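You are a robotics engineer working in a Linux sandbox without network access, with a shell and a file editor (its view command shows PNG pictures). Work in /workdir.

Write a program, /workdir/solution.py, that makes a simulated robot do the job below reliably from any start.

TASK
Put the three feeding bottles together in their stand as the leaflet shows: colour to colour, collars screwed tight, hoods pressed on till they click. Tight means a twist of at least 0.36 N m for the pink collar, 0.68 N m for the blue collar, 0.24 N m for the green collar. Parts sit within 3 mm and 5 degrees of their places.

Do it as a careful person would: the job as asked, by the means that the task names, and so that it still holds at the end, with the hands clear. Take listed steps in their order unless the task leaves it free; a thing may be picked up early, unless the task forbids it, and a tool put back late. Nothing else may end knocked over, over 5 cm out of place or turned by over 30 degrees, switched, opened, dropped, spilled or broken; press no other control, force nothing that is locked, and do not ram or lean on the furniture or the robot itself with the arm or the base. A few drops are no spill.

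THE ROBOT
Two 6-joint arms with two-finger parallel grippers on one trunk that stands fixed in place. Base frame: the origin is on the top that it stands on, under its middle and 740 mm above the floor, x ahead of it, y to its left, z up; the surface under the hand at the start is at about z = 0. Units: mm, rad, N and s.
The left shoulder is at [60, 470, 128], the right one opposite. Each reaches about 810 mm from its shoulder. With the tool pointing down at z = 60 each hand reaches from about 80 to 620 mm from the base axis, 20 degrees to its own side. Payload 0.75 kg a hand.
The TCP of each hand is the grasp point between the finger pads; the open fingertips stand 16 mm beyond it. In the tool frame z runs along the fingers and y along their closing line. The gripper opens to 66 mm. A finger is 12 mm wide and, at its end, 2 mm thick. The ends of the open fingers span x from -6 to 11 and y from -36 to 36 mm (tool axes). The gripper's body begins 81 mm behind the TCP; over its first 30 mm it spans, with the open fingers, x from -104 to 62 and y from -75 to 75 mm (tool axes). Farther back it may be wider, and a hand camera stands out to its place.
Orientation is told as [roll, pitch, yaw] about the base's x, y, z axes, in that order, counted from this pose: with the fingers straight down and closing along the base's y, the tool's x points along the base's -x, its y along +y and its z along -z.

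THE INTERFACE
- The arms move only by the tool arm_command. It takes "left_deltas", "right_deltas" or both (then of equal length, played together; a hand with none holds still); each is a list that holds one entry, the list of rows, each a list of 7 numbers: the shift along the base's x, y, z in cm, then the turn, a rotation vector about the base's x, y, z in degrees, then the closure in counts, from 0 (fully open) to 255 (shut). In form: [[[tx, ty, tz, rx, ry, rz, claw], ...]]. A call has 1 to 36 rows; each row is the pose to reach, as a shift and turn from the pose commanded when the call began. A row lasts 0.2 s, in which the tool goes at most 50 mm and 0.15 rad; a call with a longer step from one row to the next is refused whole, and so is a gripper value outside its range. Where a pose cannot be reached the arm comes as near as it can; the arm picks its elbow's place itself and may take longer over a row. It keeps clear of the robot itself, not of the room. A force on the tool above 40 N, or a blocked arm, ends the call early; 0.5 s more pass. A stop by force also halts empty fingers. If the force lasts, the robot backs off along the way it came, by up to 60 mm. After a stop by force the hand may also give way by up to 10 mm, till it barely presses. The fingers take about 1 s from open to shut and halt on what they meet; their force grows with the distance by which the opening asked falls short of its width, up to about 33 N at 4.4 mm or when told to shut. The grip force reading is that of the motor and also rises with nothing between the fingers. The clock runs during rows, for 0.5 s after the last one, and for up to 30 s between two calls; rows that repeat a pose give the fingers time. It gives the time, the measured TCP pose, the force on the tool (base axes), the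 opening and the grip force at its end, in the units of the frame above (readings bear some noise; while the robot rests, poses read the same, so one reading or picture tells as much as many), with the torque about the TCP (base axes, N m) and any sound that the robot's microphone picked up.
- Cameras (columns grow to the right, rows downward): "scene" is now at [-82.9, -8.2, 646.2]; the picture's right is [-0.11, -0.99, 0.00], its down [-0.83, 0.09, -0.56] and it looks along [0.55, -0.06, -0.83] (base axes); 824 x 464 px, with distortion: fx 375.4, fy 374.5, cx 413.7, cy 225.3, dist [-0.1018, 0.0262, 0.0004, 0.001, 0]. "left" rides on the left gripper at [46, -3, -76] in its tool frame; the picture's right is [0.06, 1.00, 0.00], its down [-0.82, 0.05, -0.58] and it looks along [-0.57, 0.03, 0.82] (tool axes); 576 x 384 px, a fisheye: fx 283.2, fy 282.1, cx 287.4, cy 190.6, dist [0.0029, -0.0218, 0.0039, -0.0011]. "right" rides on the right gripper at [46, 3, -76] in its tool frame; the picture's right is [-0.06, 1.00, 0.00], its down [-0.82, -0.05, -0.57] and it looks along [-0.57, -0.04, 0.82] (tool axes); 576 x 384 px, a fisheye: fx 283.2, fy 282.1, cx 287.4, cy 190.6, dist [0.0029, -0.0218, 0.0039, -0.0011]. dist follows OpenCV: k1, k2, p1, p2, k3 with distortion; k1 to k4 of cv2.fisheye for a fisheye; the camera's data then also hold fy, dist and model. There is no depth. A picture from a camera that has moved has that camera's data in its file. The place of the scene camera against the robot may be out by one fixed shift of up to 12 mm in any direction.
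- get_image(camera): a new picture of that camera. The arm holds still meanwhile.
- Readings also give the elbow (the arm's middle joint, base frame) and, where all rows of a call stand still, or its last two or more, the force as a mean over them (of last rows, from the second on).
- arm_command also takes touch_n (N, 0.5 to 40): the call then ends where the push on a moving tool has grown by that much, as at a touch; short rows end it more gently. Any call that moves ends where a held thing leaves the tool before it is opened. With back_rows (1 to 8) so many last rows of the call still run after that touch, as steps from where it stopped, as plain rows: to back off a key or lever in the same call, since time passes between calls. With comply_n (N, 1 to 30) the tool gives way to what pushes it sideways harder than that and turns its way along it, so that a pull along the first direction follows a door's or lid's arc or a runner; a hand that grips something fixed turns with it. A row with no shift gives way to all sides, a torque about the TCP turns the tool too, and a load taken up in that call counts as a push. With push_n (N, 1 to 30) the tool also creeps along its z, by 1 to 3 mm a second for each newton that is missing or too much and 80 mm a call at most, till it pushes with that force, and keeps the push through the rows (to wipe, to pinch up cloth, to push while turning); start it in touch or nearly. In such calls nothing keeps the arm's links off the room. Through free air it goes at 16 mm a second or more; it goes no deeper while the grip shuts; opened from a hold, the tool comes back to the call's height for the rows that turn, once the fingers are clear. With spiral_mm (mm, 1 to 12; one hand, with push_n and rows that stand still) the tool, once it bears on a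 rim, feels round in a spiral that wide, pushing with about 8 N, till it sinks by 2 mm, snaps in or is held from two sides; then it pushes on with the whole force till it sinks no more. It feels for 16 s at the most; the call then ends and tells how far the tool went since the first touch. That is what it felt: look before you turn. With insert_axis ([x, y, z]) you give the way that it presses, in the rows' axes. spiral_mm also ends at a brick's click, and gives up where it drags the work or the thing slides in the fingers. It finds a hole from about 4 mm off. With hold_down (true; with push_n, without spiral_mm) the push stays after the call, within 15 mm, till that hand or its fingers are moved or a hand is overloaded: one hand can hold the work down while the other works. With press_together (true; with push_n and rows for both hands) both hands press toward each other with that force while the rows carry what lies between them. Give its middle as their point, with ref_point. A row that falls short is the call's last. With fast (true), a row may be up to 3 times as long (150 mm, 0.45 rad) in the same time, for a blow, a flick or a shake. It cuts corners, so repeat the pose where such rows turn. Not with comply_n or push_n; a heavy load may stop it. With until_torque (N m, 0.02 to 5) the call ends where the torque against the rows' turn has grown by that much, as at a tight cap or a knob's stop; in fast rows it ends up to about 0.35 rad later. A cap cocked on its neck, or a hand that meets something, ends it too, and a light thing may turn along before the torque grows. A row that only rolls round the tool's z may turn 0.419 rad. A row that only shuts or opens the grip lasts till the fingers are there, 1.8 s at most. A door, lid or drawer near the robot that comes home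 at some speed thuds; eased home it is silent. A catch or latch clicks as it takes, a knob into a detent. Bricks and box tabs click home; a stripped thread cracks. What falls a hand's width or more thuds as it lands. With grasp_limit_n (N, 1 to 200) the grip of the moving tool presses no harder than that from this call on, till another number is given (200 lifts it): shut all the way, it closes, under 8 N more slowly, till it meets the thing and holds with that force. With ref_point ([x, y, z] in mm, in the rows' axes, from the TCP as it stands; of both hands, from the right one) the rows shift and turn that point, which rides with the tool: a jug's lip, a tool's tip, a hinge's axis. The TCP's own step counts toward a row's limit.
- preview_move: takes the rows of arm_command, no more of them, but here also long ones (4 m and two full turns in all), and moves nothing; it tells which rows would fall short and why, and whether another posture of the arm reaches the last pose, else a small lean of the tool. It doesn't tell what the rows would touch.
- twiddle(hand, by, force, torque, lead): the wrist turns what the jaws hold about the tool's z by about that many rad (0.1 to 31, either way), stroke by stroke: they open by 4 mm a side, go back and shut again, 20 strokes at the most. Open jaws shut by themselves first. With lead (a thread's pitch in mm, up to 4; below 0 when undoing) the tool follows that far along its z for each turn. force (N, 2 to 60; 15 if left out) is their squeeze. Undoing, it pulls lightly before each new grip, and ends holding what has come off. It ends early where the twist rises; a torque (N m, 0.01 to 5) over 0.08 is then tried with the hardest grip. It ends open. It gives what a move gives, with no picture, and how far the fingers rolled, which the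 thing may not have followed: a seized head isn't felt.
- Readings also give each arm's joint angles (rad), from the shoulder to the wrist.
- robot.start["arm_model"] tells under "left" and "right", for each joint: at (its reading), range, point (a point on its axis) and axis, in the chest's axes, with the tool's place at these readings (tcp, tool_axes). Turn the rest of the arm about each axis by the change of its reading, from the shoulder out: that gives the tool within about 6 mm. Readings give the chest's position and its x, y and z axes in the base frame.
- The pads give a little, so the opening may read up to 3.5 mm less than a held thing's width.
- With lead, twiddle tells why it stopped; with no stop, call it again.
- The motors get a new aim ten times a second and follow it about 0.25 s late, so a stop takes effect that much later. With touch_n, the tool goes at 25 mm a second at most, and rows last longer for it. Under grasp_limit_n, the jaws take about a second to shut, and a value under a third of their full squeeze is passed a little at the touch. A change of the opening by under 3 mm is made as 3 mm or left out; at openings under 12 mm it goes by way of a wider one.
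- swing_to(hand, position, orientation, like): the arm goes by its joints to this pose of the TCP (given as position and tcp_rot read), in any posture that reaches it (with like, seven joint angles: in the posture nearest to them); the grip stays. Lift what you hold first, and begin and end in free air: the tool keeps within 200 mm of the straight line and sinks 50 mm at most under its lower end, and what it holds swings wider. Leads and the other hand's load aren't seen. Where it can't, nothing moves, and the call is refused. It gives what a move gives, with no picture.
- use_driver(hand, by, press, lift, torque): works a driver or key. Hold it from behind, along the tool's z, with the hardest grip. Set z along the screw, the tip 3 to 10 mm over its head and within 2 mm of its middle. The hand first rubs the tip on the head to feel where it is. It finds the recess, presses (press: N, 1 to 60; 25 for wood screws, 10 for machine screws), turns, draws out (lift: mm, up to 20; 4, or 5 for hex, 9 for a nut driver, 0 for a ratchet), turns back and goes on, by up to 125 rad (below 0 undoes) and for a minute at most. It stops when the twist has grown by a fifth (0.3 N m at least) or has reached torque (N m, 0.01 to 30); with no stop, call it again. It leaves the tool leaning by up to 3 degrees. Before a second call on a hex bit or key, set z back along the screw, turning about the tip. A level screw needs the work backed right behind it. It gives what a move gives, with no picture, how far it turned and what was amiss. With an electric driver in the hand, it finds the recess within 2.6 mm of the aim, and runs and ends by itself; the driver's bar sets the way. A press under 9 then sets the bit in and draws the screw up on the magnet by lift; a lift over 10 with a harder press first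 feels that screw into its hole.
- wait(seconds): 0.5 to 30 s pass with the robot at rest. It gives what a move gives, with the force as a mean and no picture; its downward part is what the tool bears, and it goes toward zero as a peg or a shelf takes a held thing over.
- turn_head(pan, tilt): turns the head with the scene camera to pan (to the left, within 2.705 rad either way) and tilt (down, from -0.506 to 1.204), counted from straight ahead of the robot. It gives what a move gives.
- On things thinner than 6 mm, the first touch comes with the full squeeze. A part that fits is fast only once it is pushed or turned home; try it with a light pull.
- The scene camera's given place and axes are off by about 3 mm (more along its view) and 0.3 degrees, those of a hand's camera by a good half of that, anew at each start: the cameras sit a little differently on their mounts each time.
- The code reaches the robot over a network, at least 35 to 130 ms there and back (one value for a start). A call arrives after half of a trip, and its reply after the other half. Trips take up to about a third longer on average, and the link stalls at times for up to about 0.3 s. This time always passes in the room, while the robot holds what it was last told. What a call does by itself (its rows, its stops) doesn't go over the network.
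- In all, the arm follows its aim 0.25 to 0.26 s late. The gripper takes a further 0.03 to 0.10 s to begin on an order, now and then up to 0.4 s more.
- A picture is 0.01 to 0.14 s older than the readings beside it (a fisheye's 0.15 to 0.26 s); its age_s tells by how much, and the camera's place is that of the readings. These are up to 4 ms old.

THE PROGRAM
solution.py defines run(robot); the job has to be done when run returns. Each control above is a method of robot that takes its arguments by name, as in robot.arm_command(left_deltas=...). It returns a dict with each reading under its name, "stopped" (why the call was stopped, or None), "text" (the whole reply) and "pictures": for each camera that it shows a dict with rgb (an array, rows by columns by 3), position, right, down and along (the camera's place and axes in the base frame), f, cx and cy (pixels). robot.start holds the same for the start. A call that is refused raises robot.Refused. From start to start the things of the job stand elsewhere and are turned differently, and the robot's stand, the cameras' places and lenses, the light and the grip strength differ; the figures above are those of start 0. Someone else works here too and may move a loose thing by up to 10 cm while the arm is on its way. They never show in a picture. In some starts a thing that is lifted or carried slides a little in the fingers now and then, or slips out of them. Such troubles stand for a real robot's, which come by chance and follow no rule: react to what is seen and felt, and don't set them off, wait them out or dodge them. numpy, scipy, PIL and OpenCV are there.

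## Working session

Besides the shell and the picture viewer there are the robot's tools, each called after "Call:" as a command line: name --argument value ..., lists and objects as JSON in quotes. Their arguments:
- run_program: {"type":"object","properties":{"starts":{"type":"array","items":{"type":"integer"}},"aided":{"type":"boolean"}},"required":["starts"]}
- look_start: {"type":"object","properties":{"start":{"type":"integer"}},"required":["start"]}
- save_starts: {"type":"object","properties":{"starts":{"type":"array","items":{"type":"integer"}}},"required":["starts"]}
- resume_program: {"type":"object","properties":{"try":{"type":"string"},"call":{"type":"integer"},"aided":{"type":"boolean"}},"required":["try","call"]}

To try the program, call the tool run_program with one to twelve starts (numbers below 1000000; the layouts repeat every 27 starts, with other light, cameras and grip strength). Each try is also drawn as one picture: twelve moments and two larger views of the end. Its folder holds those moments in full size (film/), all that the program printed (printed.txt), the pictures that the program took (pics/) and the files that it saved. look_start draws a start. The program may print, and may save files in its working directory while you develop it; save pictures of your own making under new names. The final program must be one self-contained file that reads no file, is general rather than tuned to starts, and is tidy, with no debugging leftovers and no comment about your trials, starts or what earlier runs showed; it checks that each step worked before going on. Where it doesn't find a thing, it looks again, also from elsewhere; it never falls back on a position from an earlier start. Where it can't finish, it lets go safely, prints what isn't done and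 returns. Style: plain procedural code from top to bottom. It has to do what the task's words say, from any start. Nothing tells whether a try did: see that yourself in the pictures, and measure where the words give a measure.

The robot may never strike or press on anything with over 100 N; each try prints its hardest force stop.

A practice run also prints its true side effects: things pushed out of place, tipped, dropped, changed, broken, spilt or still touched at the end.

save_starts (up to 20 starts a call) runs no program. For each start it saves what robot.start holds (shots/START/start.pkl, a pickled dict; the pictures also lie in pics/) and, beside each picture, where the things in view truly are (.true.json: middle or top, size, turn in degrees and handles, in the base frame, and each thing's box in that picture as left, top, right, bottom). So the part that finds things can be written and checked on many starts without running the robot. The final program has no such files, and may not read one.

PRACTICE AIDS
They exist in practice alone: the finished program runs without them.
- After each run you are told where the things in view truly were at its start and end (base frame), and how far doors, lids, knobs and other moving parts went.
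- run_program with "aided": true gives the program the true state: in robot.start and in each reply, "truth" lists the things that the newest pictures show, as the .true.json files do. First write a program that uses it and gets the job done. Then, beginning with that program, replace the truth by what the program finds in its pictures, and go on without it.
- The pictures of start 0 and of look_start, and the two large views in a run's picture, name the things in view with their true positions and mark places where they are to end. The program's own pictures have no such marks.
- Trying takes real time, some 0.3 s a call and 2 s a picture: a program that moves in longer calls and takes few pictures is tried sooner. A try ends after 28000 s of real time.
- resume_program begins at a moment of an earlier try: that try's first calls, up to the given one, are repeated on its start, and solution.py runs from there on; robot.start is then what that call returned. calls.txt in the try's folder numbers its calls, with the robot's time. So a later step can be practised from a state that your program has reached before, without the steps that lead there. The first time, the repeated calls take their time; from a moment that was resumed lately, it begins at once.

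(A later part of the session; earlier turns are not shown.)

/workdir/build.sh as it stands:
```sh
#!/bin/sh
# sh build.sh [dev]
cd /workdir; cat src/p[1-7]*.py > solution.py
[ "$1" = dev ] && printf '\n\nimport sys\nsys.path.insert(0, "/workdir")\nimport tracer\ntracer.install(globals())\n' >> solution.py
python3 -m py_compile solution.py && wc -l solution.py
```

```bash
cd /workdir; sed -i '/^NO_LOAD = /d' src/p5_plan.py; sh build.sh dev; grep -n "trouble" fake.py | cut -c1-200 | head; export OMP_NUM_THREADS=1; (timeout 560 python3 fake.py 1 13 40 3 > /tmp/oA.txt 2>&1 &  timeout 560 python3 fake.py 1 25 0 7 > /tmp/oB.txt 2>&1; wait); cat /tmp/oA.txt /tmp/oB.txt | cut -c1-200; for n in 13 40 3 25 0 7; do echo "-- $n"; grep "FAKE\|Setback\|BUG" /tmp/f$n/out.txt | cut -c1-100 | uniq | head -14; done
```

```text
2324 solution.py
8:    def __init__(s,n,trouble=0):
9:        s.m=m=fresh('5'); s.g=np.random.default_rng(n); T=start_truth(n); s.T=true_things(m,T); m.ROOM.update(true_room(m,T)); s.trouble=trouble
74:            if s.trouble and s.g.random()<0.01 and t['kind']!='ring': H[2][0]=(H[2][0][0]-4*m.UP@R,H[2][0][1]); print('FAKE: slid')
77:            if s.trouble and s.g.random()<0.004*s.trouble and t['kind']!='ring': print('FAKE: slip'); s.release(h); s.w[h]=0.; s.slipped=True
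106:        if s.trouble and len(a)>10 and s.g.random()<0.02*s.trouble:
setbacks 64 bugs 0 undone 1
13 clock 1904 calls 1498 [(4, [np.float64(0.82)], True), (4, [np.float64(1.03)], True), (4, [np.float64(0.72)], True)] hits 20
setbacks 2 bugs 0 undone 0
40 clock 780 calls 642 [(4, [np.float64(0.81)], True), (4, [np.float64(1.03)], True), (4, [np.float64(0.72)], True)] hits 0
setbacks 7 bugs 0 undone 1
3 clock 837 calls 692 [(4, [np.float64(0.8)], True), (4, [np.float64(1.03)], True), (4, [np.float64(0.77)], True)] hits 8
setbacks 1 bugs 0 undone 0
25 clock 727 calls 592 [(4, [np.float64(0.77)], True), (4, [np.float64(1.07)], True), (4, [np.float64(0.73)], True)] hits 0
setbacks 3 bugs 0 undone 0
0 clock 762 calls 626 [(4, [np.float64(0.62)], True), (4, [np.float64(1.06)], True), (4, [np.float64(0.69)], True)] hits 0
setbacks 1 bugs 0 undone 5
7 clock 417 calls 373 [(2, [], False), (1, [], False), (4, [np.float64(0.7)], True)] hits 0
-- 13
FAKE: slip
FAKE: slid
FAKE: slip
Setback: can't bring the hood to its place
Setback: force
Setback: the left arm is held up
Setback: can't see how the green hood sits in the hand
Setback: force
Setback: can't see how the green hood sits in the hand
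Setback: force
Setback: can't see how the green hood sits in the hand
Setback: force
Setback: can't see how the green hood sits in the hand
Setback: force
-- 40
FAKE: slip
FAKE: dropped latex teat 60
Setback: the held thing left the tool
FAKE: slip
FAKE: slid
FAKE: moved blue hood
FAKE: slip
Setback: the held thing left the tool
-- 3
FAKE: slid
FAKE: slip
FAKE: dropped blue collar 58
Setback: the held thing left the tool
FAKE: slid
FAKE: slip
Setback: the held thing left the tool
Setback: the right arm is held up
Setback: the pink hood hasn't clicked
FAKE: HIT right latex teat 577
FAKE: HIT right pink collar 577
FAKE: HIT right pink hood 577
FAKE: HIT right latex teat 577
FAKE: HIT right pink collar 577
-- 25
FAKE: slip
FAKE: dropped pink bottle 65
Setback: the held thing left the tool
FAKE: slid
-- 0
FAKE: slip
FAKE: dropped green bottle 52
Setback: the held thing left the tool
FAKE: slip
FAKE: dropped latex teat 132
Setback: the held thing left the tool
FAKE: slid
FAKE: slip
Setback: the held thing left the tool
FAKE: moved green hood
FAKE: slid
-- 7
FAKE: slid
FAKE: slip
FAKE: dropped latex teat 31
Setback: the held thing left the tool
FAKE: slid
FAKE: moved blue hood
```

```bash
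cd /workdir; n=$(grep -n "can't bring the hood" /tmp/f13/out.txt | head -1 | cut -d: -f1); sed -n "$((n-16)),$((n+14))p" /tmp/f13/out.txt | cut -c1-190; echo ======; n=$(grep -n "right arm is held up" /tmp/f3/out.txt | head -1 | cut -d: -f1); sed -n "$((n-14)),$((n+26))p" /tmp/f3/out.txt | cut -c1-170; echo ======; n=$(grep -n "dropped latex" /tmp/f7/out.txt | head -1 | cut -d: -f1); sed -n "$((n-4)),$((n+30))p" /tmp/f7/out.txt | cut -c1-170; sed -n 61,135p fake.py | cut -c1-260
```

```text
 572   709   put_in  left <green hood [ 379.0 -100.7  145.8] 0° in green>
 576   712    follow_stand ->  err [-1.8 -0.5 -0.4]  err [-2.5 -0.2 -0.6] 
 576   712    check_hold -> <green hood [ 378.7 -101.1  201.3] 0°> err [-1.8 -1.0 -0.9] true z 226 tilt 0 yaw 0 in tool [12.2 -0.0 20.2] [-34.8  -0.0 -45.5] sup 1.00 w 53.0 
 576   712    seat_seen -> off [-0.0  0.8 55.9] lean 0.3 seat-nominal [-0.2 -0.5 -0.2] sup 1.00/0.8 0.96/0.3 1.00/0.7 err [-1.8 -1.0 -0.9] true z 226 tilt 0 yaw 0 
 576   712    hook_on {} attempt 0
 577   714     settle -> [ 0.6  0.0 -1.5] F [0.0 0.0 0.0] w 53.0 
FAKE: slip
      ! 579 the held thing left the tool | None
 579   716     settle -> [-0.1  0.2 -0.6] F [0.0 0.0 0.0] w 53.0 
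 580   718     ease -> miss [-1.5 -0.5 -1.8] turn 1.1 F [0.0 0.0 0.0] w 53.0 
 581   720     ease -> miss [-1.2 -0.3 -1.3] turn 1.0 F [0.0 0.0 0.0] w 53.0 
 582   721     ease -> miss [ 0.8  0.0 -1.3] turn 0.4 F [0.0 0.0 0.5] w 53.0 
 582   721    hooked {} height -0.7
 585   721    follow_stand ->  err [-1.8 -0.5 -0.5]  err [-2.5 -0.2 -0.6] 
 585   721    check_hold -> <green hood [ 377.1 -102.6  144.7] 14°> err [-0.7  5.2 -1.2] true z 169 tilt 15 yaw 0 in tool [12.0 -1.2 20.3] [-23.2  -0.6 -52.4] sup 0.50 w 53.0 
 585   721    seat_seen -> off [-0.9 -2.0 -0.6] lean 18.7 seat-nominal [-0.2 -0.6 -0.3] sup 0.62/0.6 0.23/0.2 0.63/0.5 err [-1.6  5.2 -1.8] true z 169 tilt 15 yaw 0 
Setback: can't bring the hood to its place
 586   723  put_back  left
 589   726   check_hold -> <green hood [ 379.5 -108.0  216.5] 19°> err [-0.0  1.1 70.0] true z 169 tilt 15 yaw 0 in tool [10.8 -1.2 21.3] [-18.7  -2.3 -54.1] sup 0.00 w 53.0 
 589   726   put_down  left <green hood [370.6  85.7   7.6] 0°>
 590   727    command_anew -> right off [ 0.1 -0.2  0.6] 
 592   730    command_anew -> left off [-0.9 -0.5  0.4] 
      ! 593 force | snap
Setback: force
 593   735  put_back  left
 595   736   check_hold -> <green hood [ 379.5 -108.0  216.5] 19°> err [-0.0  1.1 70.0] true z 169 tilt 15 yaw 0 in tool [ 116.5 -115.4  -78.6] [-18.8  16.3 -51.6] sup 0.00 w 53.0 
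 595   736   put_down  left <green hood [461.2 135.0  12.2] 9°>
 596   737    command_anew -> left off [ 0.3  0.5 -0.0] 
      ! 597 force | None
Setback: force
 597   738  put_back  left
======
 513   667     settle -> [-0.1  0.4 -1.3] F [0.0 0.0 0.0] w 53.0 
 515   669     settle -> [0.4 0.3 0.8] F [0.0 0.0 0.0] w 53.0 
 516   671     ease -> miss [-0.4  0.4 -0.4] turn 0.4 F [0.0 0.0 0.0] w 53.0 
FAKE: slip
      ! 517 the held thing left the tool | None
 517   672      ease X miss [-0.3  0.4 -1.0] turn 0.7 F [0.0 0.0 0.0] w 53.0
Setback: the held thing left the tool
 517   672  put_back  right
 520   675   check_hold -> <pink hood [542.5 -63.8 182.7] 1°> err [-0.4  5.7 36.6] true z 170 tilt 0 yaw 0 in tool [12.7  0.2 20.8] [-34.6  -0.6 -45.7] sup 0.03 w 53.0 
 520   675   put_down  right <pink hood [ 541.5 -388.7    4.6] 10°>
 521   676    command_anew -> left off [0.3 0.3 0.2] 
 523   680    command_anew -> right off [-0.1  0.2 -0.4] 
      ! 524 None | snap
 525   684    command_anew -> right off [-0.1 -0.4 84.6] 
Setback: the right arm is held up
 525   684  put_back  right
 527   685   check_hold -> <pink hood [542.5 -63.8 182.7] 1°> err [-0.4  5.7 36.6] true z 170 tilt 0 yaw 0 in tool [-145.3  252.1  157.4] [-38.4   6.6 -42.0] sup 0.00 w 5
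 527   685   put_down  right <pink hood [465.0 131.2  12.2] 9°>
 529   689    command_anew -> right off [-0.0 -0.0 62.2] 
Setback: the right arm is held up
 529   689  put_back  right
 531   690   check_hold -> <pink hood [542.5 -63.8 182.7] 1°> err [-0.4  5.7 36.6] true z 170 tilt 0 yaw 0 in tool [-77.4  83.1  39.0] [-31.9   1.8 -47.6] sup 0.07 w 53.0
 531   690   put_down  right <pink hood [ 465.0 -324.2   35.0] 90°>
 535   695    follow_stand ->  err [ 3.2 -0.1 -0.4]  err [ 2.5 -0.4 -0.4] 
 535   695    check_hold -> <pink hood [ 464.8 -324.2   89.8] 90°> err [ -78.0 -230.1  -80.6] true z 170 tilt 0 yaw 0 in tool [-77.4  83.1  39.0] [-31.9   1.8 -47.6] sup 
 537   698    lower -> 8.12 (aim -2) off [0.1 0.9] F [0.0 0.0 4.6] w 53.0 
 542   701    follow_stand ->  err [ 3.0  0.1 -0.3]  err [ 2.3 -0.2 -0.4] 
 542   701      search -> missing [] 
 542   701     find_again -> <pink hood [ 465.0 -324.2   35.0] 90°> => <pink hood [544.7 -69.5 146.0] 1°> err [ 2.1 -0.1 -0.1] true z 170 tilt 0 yaw 0 
 542   701    refit -> <pink hood [544.7 -69.5 146.0] 1°> err [ 2.1 -0.1 -0.1] true z 170 tilt 0 yaw 0 sup 0.00 
 542   701  transfer  <pink hood [544.7 -69.5 146.0] 1°> <pink hood [545.1 -70.1 145.7] 0° in pink>
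 542   701   watching_joints -> left [514.7  60.5 167.8] axes(tilt 42 head -76) 
 547   709   follow_stand ->  err [ 3.7 -0.2 -0.3]  err [ 3.0 -1.0 -0.4] 
 547   709     search -> missing [] 
 547   709    find_again -> <pink hood [545.8 -70.5 145.5] 0°> => <pink hood [545.8 -70.5 145.4] 0°> err [ 3.0 -0.7 -0.6] true z 170 tilt 0 yaw 0 
 547   709   refit -> <pink hood [545.8 -70.5 145.4] 0°> err [ 3.0 -0.7 -0.6] true z 170 tilt 0 yaw 0 sup 1.00 
 547   709    seat_seen -> off [ 0.1  0.3 -0.0] lean 0.1 seat-nominal [ 0.0  0.1 -0.2] sup 1.00/0.7 1.00/0.1 1.00/0.6 err [ 3.1 -0.7 -0.7] true z 170 tilt 0 yaw 0 
 547   709   check_seated -> True 
 547   709  press_hood  <pink hood [545.8 -70.8 145.7] 0° in pink>
 547   709   pressing_pose -> right axes(tilt 35 head 39) 
 552   712   follow_stand ->  err [ 3.5 -0.1 -0.3]  err [ 2.9 -0.9 -0.5] 
======
 134   138    follow_stand ->  err [-0.1 -1.4 -0.5]  err [-0.7 -1.5 -0.5] 
 134   138    check_hold -> <latex teat [544.9  45.4 180.8] 0°> err [-0.3 -0.9 -0.9] true z 205 tilt 0 yaw 0 in tool [25.2 -0.0 24.7] [-46.2   0.0 -33.9] sup 1.00 w 23.0 
 134   138    seat_seen -> off [ 0.1  0.3 43.8] lean 0.2 seat-nominal [0.5 0.1 0.4] sup 1.00/0.9 1.00/0.1 0.95/0.8 err [-0.3 -0.9 -0.9] true z 205 tilt 0 yaw 0 
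FAKE: slip
FAKE: dropped latex teat 31
      ! 135 the held thing left the tool | None
Setback: the held thing left the tool
 135   140  put_back  right
 139   146  look_around 
 140   146   command_anew -> left off [ 0.1 -0.0 -0.1] 
 142   150   command_anew -> right off [0.0 0.0 0.3] 
 146   154   search -> missing [] 
 146   154  look_around -> missing []
            <pink hood [ 506.9 -372.1    7.5] 16°> err [-0.1 -0.6 -0.2] true z 31 tilt 16 yaw 0
            <pink ring [544.3  45.0  17.6] 0°> err [-0.7 -1.5 -0.5]
            <pink collar [672.8  79.5   4.6] 8°> err [-0.6 -1.5  0.0] true z 16 tilt 9 yaw 0
            <pink bottle [544.3  45.0  17.6] 0° in pink> err [-0.7 -1.4 -0.5] true z 81 tilt 0 yaw 0
            <blue ring [461.0  59.9  17.5] 0°> err [-0.3 -1.5 -0.5]
            <blue bottle [461.0  59.9  17.5] 0° in blue> err [-0.3 -1.4 -0.5] true z 81 tilt 0 yaw 0
            <blue hood [500.9 302.0   7.6] 0°> err [-0.1 -2.1 -0.1] true z 32 tilt 0 yaw 0
            <blue collar [580.7 289.1   8.4] 0°> err [-0.2 -2.0 -0.1] true z 20 tilt 0 yaw 0
            <green hood [369.1 186.1   7.6] 0°> err [ 0.1 -1.9 -0.1] true z 32 tilt 0 yaw 0
            <green ring [377.5  74.9  17.6] 0°> err [-0.1 -1.4 -0.5]
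            <green collar [364.1 -49.2   8.4] 0°> err [ 0.1 -1.1 -0.1] true z 20 tilt 0 yaw 0
            <green bottle [377.5  74.9  17.6] 0° in green> err [-0.1 -1.3 -0.5] true z 81 tilt 0 yaw 0
            <latex teat [ 622.7 -242.9    7.8] 0°> err [-0.3 -0.9 -0.2] true z 31 tilt 0 yaw 0
            <latex teat [663.9 162.3   3.9] 16°> err [-0.6 -1.7 -0.0] true z 26 tilt 17 yaw 0
            <latex teat [629.4  44.5   8.4] 0°> err [-0.9 -1.4  0.4] true z 31 tilt 0 yaw 0 
 146   154  transfer  <latex teat [663.9 162.3   3.9] 16°> <latex teat [544.3  45.0 136.6] 0° in pink>
 146   154   watching_joints -> right [514.3 -86.4 156.9] axes(tilt 42 head 76) 
 151   161   follow_stand ->  err [ 0.7 -2.1 -0.4]  err [ 0.1 -2.0 -0.4] 
 151   161   refit -> <latex teat [663.9 162.3   4.2] 17°> err [-0.5 -1.7  0.2] true z 26 tilt 17 yaw 0 sup 0.99 
 151   161   pick_up  left <latex teat [663.9 162.3   4.2] 17°> axes(tilt 35 head -22)
 152   163    settle -> [-0.4 -0.2 -1.5] F [0.0 0.0 0.0] w 46.0 
 153   164    close_on -> left teat F [0.0 0.0 2.3] w 23.0 
                if 2<l<m.HEIGHT[k]-2 and want<W[k] and (abs(np.linalg.norm(d)-30)<9 if k=='ring' else np.linalg.norm(d)<12):
                    s.w[h]=W[k]
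                    if t['ring'] and (k!='teat'): s.held[h]=('fixed',t,np.arctan2(-R[0,1],R[1,1])); return
                    t['ring']=None; ts=s.rings() if k=='ring' else [t]
                    if k!='ring': t['foot']=t['foot']+R[:,1]*(d@R[:,1])
                    s.held[h]=('free',ts,[((u['foot']-p)@R,u['axis']@R) for u in ts]); return
        s.w[h]=want
    def go(s,h,p,R,claw):
        m=s.m; qc=m.inverse(m.AS_READ[h],p,R); sag,band=m.joint_lag(h,qc); band=band*(1+s.g.normal(0,0.12,6)); s.q[h]=np.clip(s.q[h],qc-sag-band,qc-sag+band); s.F[h]=np.zeros(3)
        H=s.held[h]; p,R=s.pose(h)
        if H and H[0]=='free':
            t=H[1][0]; was=t['foot']; t['foot']=np.append((p+R@H[2][0][0])[:2],was[2]); z=s.rest_z(t)[0]; pen=z-(p+R@H[2][0][0])[2]
            if pen>0 and was[2]>z-8: p=p+pen*m.UP; s.q[h]=m.inverse(m.ARM[h],p,R); s.F[h]=pen*1.5*m.UP
            if s.trouble and s.g.random()<0.01 and t['kind']!='ring': H[2][0]=(H[2][0][0]-4*m.UP@R,H[2][0][1]); print('FAKE: slid')
            for u,(f,a) in zip(H[1],H[2]): u['foot']=p+R@f; u['axis']=R@a
            if t['kind']=='teat': t['squash']=np.eye(3)-(1-23/29)*np.outer(R[:,1],R[:,1])
            if s.trouble and s.g.random()<0.004*s.trouble and t['kind']!='ring': print('FAKE: slip'); s.release(h); s.w[h]=0.; s.slipped=True
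        elif H:
            t=H[1]; pen=t['foot'][2]+{'collar':11,'hood':15}.get(t['kind'],-99)-(p+R@m.GRIP_POINT)[2]
            if t['kind']=='collar':
                a=np.arctan2(-R[0,1],R[1,1]); t['angle']=t.get('angle',0)+np.degrees((H[2]-a+np.pi)%(2*np.pi)-np.pi); s.held[h]=('fixed',t,a)
                s.tz=0.1+max(t['angle']-760,0)*0.06; t['tz']=max(t.get('tz',0),s.tz); t['foot']=np.append(t['foot'][:2],18+117.5-6*min(t['angle']/760,1))
            if pen>0:
                s.q[h]=m.inverse(m.ARM[h],p+pen*m.UP,R); J=m.jacobian(m.ARM[h],s.q[h])[2]; s.F[h]=pen/np.sum(J*J/m.STIFFNESS)*m.UP
                if t['kind']=='hood' and s.F[h][2]>22 and not t.get('snap'): t['snap']=True; s.heard='snap'
        elif s.w[h]<3:
            for t in s.T:
                tip=p+R@np.array([6.,0,16]); pen=t['foot'][2]+48.5-tip[2]
                if t['kind']=='hood' and t['ring'] and np.linalg.norm((tip-t['foot'])[:2])<13 and 0<pen<90:
                    s.q[h]=m.inverse(m.ARM[h],p+pen*m.UP,R); J=m.jacobian(m.ARM[h],s.q[h])[2]; s.F[h]=pen/np.sum(J*J/m.STIFFNESS)*m.UP
                    if s.F[h][2]>22 and not t.get('snap'): t['snap']=True; s.heard='snap'
        s.grip(h,claw); s.claw[h]=claw
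        if not s.held[h]:
            c,r=m.arm_balls(h,s.q[h],s.w[h]); gp=p+R@m.GRIP_POINT
            for t in s.T:
                if np.linalg.norm(m.middle_of(t)-gp)>45+(t['kind']=='bottle')*60 and (m.cylinder_distances(c,m.obstacles([t])[:len(m.BULK[t['kind']])])-r).min()<-3: print('FAKE: HIT',h,m.name_of(t),s.n)
    def swing_to(s,hand,position,orientation,like): s.n+=1; s.t+=0.8; assert len(like)==7; s.cmd[hand]=(np.array(position),Rotation.from_euler('xyz',orientation).as_matrix()@s.m.FINGERS_DOWN); s.go(hand,*s.cmd[hand],s.claw[hand]); return s.rd()
    def turn_head(s,pan,tilt): s.n+=1; s.head=(pan,tilt); return s.rd()
    def wait(s,seconds): s.n+=1; s.t+=seconds; return s.rd()
    def arm_command(s,**k):
        m=s.m; s.n+=1; rows={h:np.array(k[h+'_deltas'][0]) for h in m.HANDS if h+'_deltas' in k}; stop=None; tz=s.tz; base=dict(s.cmd)
        assert set(k)<={'left_deltas','right_deltas','until_torque','touch_n','grasp_limit_n'} and len({len(a) for a in rows.values()})==1
        for a in rows.values():
            assert 1<=len(a)<=36 and np.isfinite(a).all() and np.linalg.norm(np.diff(np.vstack([[0,0,0],a[:,:3]]),axis=0),axis=1).max()<5 and 0<=a[:,6].min() and a[:,6].max()<=255
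            r=Rotation.from_rotvec(np.vstack([[0,0,0],a[:,3:6]]),degrees=True); assert (r[1:]*r[:-1].inv()).magnitude().max()<0.15
        if s.trouble and len(a)>10 and s.g.random()<0.02*s.trouble:
            loose=[t for t in s.T if not t['ring'] and t['kind']!='ring' and not any(H and H[0]=='free' and H[1][0] is t for H in s.held.values())]
            if loose:
                t=loose[s.g.integers(len(loose))]; u=dict(t,foot=t['foot']+np.append(s.g.uniform(-70,70,2),0))
                if m.on_mat(u['foot'])>30 and m.on_mat(t['foot'])>10 and m.cylinder_distances(m.hull_points(u),m.obstacles([x for x in s.T if x is not t])).min()>8: t['foot']=u['foot']; print('FAKE: moved',m.name_of(t))
        for i in range(len(a)):
            s.t+=0.2
            for h,a in rows.items():
                s.cmd[h]=(base[h][0]+10*a[i,:3],Rotation.from_rotvec(a[i,3:6],degrees=True).as_matrix()@base[h][1]); s.go(h,*s.cmd[h],a[i,6])
                if s.F[h][2]>min(40,k.get('touch_n',99)): stop='force'
            if 'until_torque' in k and s.tz>max(tz,0.1)+k['until_torque']: stop='torque'
            if s.__dict__.pop('slipped',0): stop='the held thing left the tool'
            if stop:
                for h in m.HANDS: s.cmd[h]=m.forward(m.AS_READ[h],s.q[h]+m.joint_lag(h,s.q[h])[0])[:2]
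                break
        s.t+=0.6; return s.rd(stop)
    def truth(s):
        m=s.m; out=[]
        for t in s.T:
            if t['kind']!='ring': out.append(dict(name=m.name_of(t).replace('bottle','feeding bottle'),centre=list(m.middle_of(t)),size=1,yaw=0,tilt=round(m.lean_of(t['axis']))))
        a,b,c=s.rings(); d=c['foot']-a['foot']
        return out+[dict(name='bottle stand',centre=list(b['foot']+[0,0,6]),size=1,yaw=np.degrees(np.arctan2(d[1],d[0])),tilt=0)]
    def get_image(s,camera):
        m=s.m; s.n+=1; s.t+=0.1; pic={k:v for k,v in s.cam[camera].items()}
        if camera=='scene':
            A=m.about(2,s.head[0])@m.about(1,s.head[1])@np.array([[0,-1,0],[0,0,-1],[1,0,0.]]).T; P=np.array([-77.1,0.1,652.6])
        else:
            p,R=m.forward(m.AS_READ[camera],s.q[camera])[:2]; P,A=p+R@m.MOUNT[camera][0],R@m.MOUNT[camera][1]
        pic.update(position=P.round(1),right=A[:,0].round(3),down=A[:,1].round(3),along=A[:,2].round(3)); K=2
        v=dict(camera=camera,told=(P,A),joints=s.q.get(camera),fisheye=camera!='scene',dist=pic['dist'],focal=K*np.array([pic['f'],pic['fy']]),centre=K*(np.array([pic['cx'],pic['cy']])+.5)-.5); v['place'],v['axes']=m.camera_pose(v,s.err)
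```

```bash
cd /workdir && ls && cat build.sh && wc -l src/*.py && cat src/p7*.py
```

```text
__pycache__
build.sh
cal.pkl
cal.py
calib.pkl
camlib.py
dev.py
ed.py
errfit.py
exp.py
exp1.py
fake.py
ins.py
kin.py
last.sh
layouts.txt
lg.sh
lib.py
mkcal.py
mont.py
moved.py
pics
poses.pkl
prof.py
replay.py
runs
shots
show.py
smoke.py
solution.py
src
src_020
src_022
src_024
st1.pkl
st2.pkl
st3.pkl
start0
study.py
t1.py
t10.py
t11.py
t12.py
t13.py
t2.py
t20.py
t21.py
t22.py
t23.py
t24.py
t25.py
t26.py
t27.py
t3.py
t30.py
t31.py
t32.py
t33.py
t34.py
t35.py
t36.py
t37.py
t38.py
t39.py
t4.py
t40.py
t41.py
t42.py
t43.py
t44.py
t45.py
t46.py
t47.py
t48.py
t49.py
t5.py
t50.py
t51.py
t52.py
t53.py
t54.py
t55.py
t56.py
t57.py
t58.py
t6.py
t7.py
t8.py
t9.py
tp.py
tracer.py
tv.py
v
vis.py
why.py
#!/bin/sh
# sh build.sh [dev]
cd /workdir; cat src/p[1-7]*.py > solution.py
[ "$1" = dev ] && printf '\n\nimport sys\nsys.path.insert(0, "/workdir")\nimport tracer\ntracer.install(globals())\n' >> solution.py
python3 -m py_compile solution.py && wc -l solution.py
   178 src/p1_geom.py
   216 src/p2_motion.py
   389 src/p3_see.py
   241 src/p4_find.py
   404 src/p5_plan.py
   664 src/p6_skills.py
   226 src/p7_job.py
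  2318 total


# ---------------------------------------------------------------- the job

TIME_ALLOWED = 1800     # s
NOT_FOUND = []          # what was still missing after the last look around


def look_around(robot):
    """Looks for what is missing, with the head and then from place after place with the hands."""
    for hand in HANDS:
        park(robot, hand)
    views = [take_view(robot, camera) for camera in ("scene",) + HANDS]
    seek(views)
    for i, hand in product((4, 7, 2, 5, 1, 0, 3, 6), HANDS):
        pose = mirrored(hand, SURVEY[i])
        if missing() and travel_gaps(hand, inverse(ARM[hand], *pose)) > 15:
            travel(robot, hand, *pose)
            views = views[:1] + views[-2:] + [take_view(robot, hand)]
            seek(views[::-1])
    NOT_FOUND[:] = missing()


def put_back(robot, hand):
    """Sets down what a hand holds, where it came from or at another free place; or notes that it has slipped out."""
    held = [thing for thing, _, _ in HELD[hand]]
    part, kind = held[0], held[0]["kind"]
    set_grip(robot, hand, 255, SQUEEZE[kind])
    if opening_now(hand) < 0.4 * WIDTH[kind]:
        HELD[hand] = []
        part.pop("squash", None)
        forget(*held)
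        READING.update(robot.wait(seconds=2))
        return
    if travel_gaps(hand, joints_now(hand)) < 5:
        lift(robot, hand, LIFT[kind] - 10)
    if kind == "ring":
        travel(robot, hand, part["from"][0] + LIFT[kind] * UP, part["from"][1])
        return set_stand_down(robot, hand, *part["from"])
    check_hold(hand, take_view(robot, hand))
    lying = postures(kind, True)[2::3]
    for axes in ([UP], [unit(UP + 0.16 * axis) for axis in lying], lying):
        for place in [part["from"]] + free_places(part, rings(), axes, [hand]):
            if is_vacant(place) and placing_pose(hand, place, *HELD[hand][0]):
                return put_down(robot, hand, place)


def recover(robot, hand):
    """Frees a hand after a setback; what can't be put back is let down as far as there is room."""
    for _ in range(3):
        if HELD[hand]:
            attempt(robot, put_back, hand)
    if HELD[hand]:
        tcp, axes = pose_now(hand)
        path = line_to(hand, tcp * [1, 1, 0], axes, 2)
        free = np.cumprod(travel_gaps(hand, path) > 0).sum()
        drive(robot, {hand: with_lead(hand, paced(hand, path[:max(free, 2)], 8))})
        forget(*[thing for thing, _, _ in HELD[hand]])
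    if CLAW[hand] > 0 or travel_gaps(hand, joints_now(hand)) < 5:
        let_go(robot, hand, min(opening_now(hand) + 20, 66))


def attempt(robot, step, *arguments):
    """Carries out a step; whether it went without a setback."""
    try:
        step(robot, *arguments)
        return True
    except Exception as setback:
        print("Setback:", setback)
        return False


def persist(robot, step, *arguments):
    """Carries out a step once all things have been looked for, and tries again after setbacks."""
    for _ in range(7):
        if READING["clock"] > TIME_ALLOWED:
            return
        searched = missing() == NOT_FOUND or attempt(robot, look_around)
        if searched and (len(rings()) < 3 or attempt(robot, step, *arguments)):
            return
        for hand in sorted(HANDS, key=lambda h: -pose_now(h)[0][2]):
            attempt(robot, recover, hand)


def grips_on(part, things):
    return sum(np.count_nonzero(grip_table(hand, part, things)) for hand in HANDS)


def allow_for(part):
    """Notes whether a part can be had only by an awkward grip; failing that too, the hand may brush the cloth."""
    fixed = without(THINGS, loose_parts())
    part["awkward"] = not grips_on(dict(part, awkward=False), fixed)
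    if not grips_on(part, fixed) and "brushed" not in ROOM and cylinder_distances(middle_of(part), obstacles([])) < 90:
        ROOM.update(brushed=True, cloth=[[*row[:6], 0.75 * row[6], row[7]] for row in ROOM["cloth"]])
        allow_for(part)


def move_aside(robot, part, stand):
    """Moves a part, or else a neighbour that hems it in, to a place where it can wait; whether it could."""
    allow_for(part)
    if not grips_on(part, without(THINGS, loose_parts())):
        return False
    nearest = sorted(without(loose_parts(), [part]), key=lambda t: np.linalg.norm(middle_of(t) - middle_of(part)))[:3]
    hemming = [(t,) for t in nearest if grips_on(part, without(THINGS, [t])) > 1.5 * grips_on(part, THINGS)]
    nearer = [(part, False, False)] * (not part.get("moves"))
    for thing, *manner in [(part,)] + hemming + nearer + [(part, True)] + [(t,) for t in nearest[:2]]:
        place = waiting_place(thing, stand, *manner) if thing.get("moves", 0) < 3 else None
        if place:
            thing["moves"] = thing.get("moves", 0) + 1
            transfer(robot, thing, place)
            return True
    return False


def set_up_stand(robot):
    """Puts the empty stand where both hands can work on all three bottles, and clears its surroundings."""
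    if any(thing["ring"] for thing in THINGS):
        return
    fit = fit_for_work(rings(), 0.6 if rings()[0].get("carried") else 1)
    goal = None if fit else best_stand_place(1) or best_stand_place(0.6)
    if goal:
        for part in loose_parts():
            if in_the_way(part, goal):
                move_aside(robot, part, goal)
        if any(off_stand(hull_points(part), goal).min() < 55 for part in loose_parts()):
            raise Setback("the stand's new place isn't clear")
        carry_stand(robot, goal)
        if not fit_for_work(rings(), 0.6):
            raise Setback("the stand doesn't stand well")
    for part in loose_parts():
        if in_the_way(part, rings()):
            move_aside(robot, part, rings())


def part_for(seat):
    """The loose part that had best go to a seat; the teats are shared out among the bottles that lack one."""
    parts = [t for t in loose_parts() if name_of(t) == name_of(seat)]
    if len(parts) < 2:
        return parts[0] if parts else None
    seats = [seat] + [seat_of("teat", ring) for ring in rings()
                      if ring["colour"] != seat["ring"] and len(stack_of(ring["colour"])) < 2]
    worth = [[np.log1p(best_link(part, s, THINGS)[0]) + 9 * is_over(part, s) for part in parts] for s in seats[:len(parts)]]
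    part = parts[linear_sum_assignment(worth, maximize=True)[1][0]]
    part["for"] = seat["ring"]
    return part


def seat_part(robot, kind, colour):
    """Puts the part of a kind into its seat over the ring of a colour, if it is that part's turn there."""
    stack = stack_of(colour)
    if len(stack) != PARTS.index(kind) or (kind == "hood" and not stack[2].get("tight")):
        return
    for _ in range(4):
        seat = seat_of(kind, ring_of(colour))
        part = part_for(seat)
        if part and best_link(part, seat, THINGS)[0] > 0:
            return transfer(robot, part, seat)
        if not part or not move_aside(robot, part, rings()):
            return


def tighten(robot, colour):
    """Screws a collar tight, after moving aside any part that would be in the hands' way."""
    stack, ring = stack_of(colour), ring_of(colour)
    if len(stack) != 3 or stack[2].get("tight"):
        return
    plan, unhindered = screw_plan(ring, THINGS), screw_plan(ring, without(THINGS, loose_parts()))
    if unhindered and (not plan or plan["hold_merit"] < 0.5 * unhindered["hold_merit"]):
        wrist = ring["foot"] - 120 * unhindered["hold_axes"][:, 2]
        if move_aside(robot, min(loose_parts(), key=lambda t: np.linalg.norm(middle_of(t) - wrist)), rings()):
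            plan = screw_plan(ring, THINGS)
    if not plan:
        raise Setback(f"no room to screw the {colour} collar")
    screw_collar(robot, ring, plan)


def click_hood(robot, colour):
    stack = stack_of(colour)
    if len(stack) == 4 and not stack[3].get("clicked") and stack[3].get("presses", 0) < 3:
        press_hood(robot, stack[3])


def inspect(robot):
    """Looks whether all that has been put together is still in its place."""
    for hand in HANDS:
        park(robot, hand)
    views = look(robot, "left")
    for colour in COLOURS:
        check_stack(colour, views)


def left_to_do():
    undone = []
    for colour in COLOURS:
        stack = stack_of(colour)
        undone += [f"the {kind} of the {colour} bottle isn't in place" for kind in PARTS[len(stack):]]
        undone += [f"the {name_of(t)} isn't {state}" for t in stack
                   for kind, state in (("collar", "tight"), ("hood", "clicked")) if t["kind"] == kind and not t.get(state)]
    return undone


def assemble(robot):
    """Goes through the leaflet's steps, and once more for whatever is then still undone."""
    persist(robot, set_up_stand)
    for _ in range(2):
        for kind, _, colour in product(PARTS[:3], range(2), COLOURS):
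            persist(robot, seat_part, kind, colour)
        for colour in COLOURS:
            persist(robot, tighten, colour)
        for _, colour in product(range(2), COLOURS):
            persist(robot, seat_part, "hood", colour)
            persist(robot, click_hood, colour)
        persist(robot, inspect)
        if not left_to_do():
            break
        if missing():
            NOT_FOUND.clear()
    for hand in HANDS * 2:
        attempt(robot, park, hand)


def run(robot):
    if attempt(robot, survey):
        assemble(robot)
    for undone in left_to_do():
        print("Not done:", undone)
```

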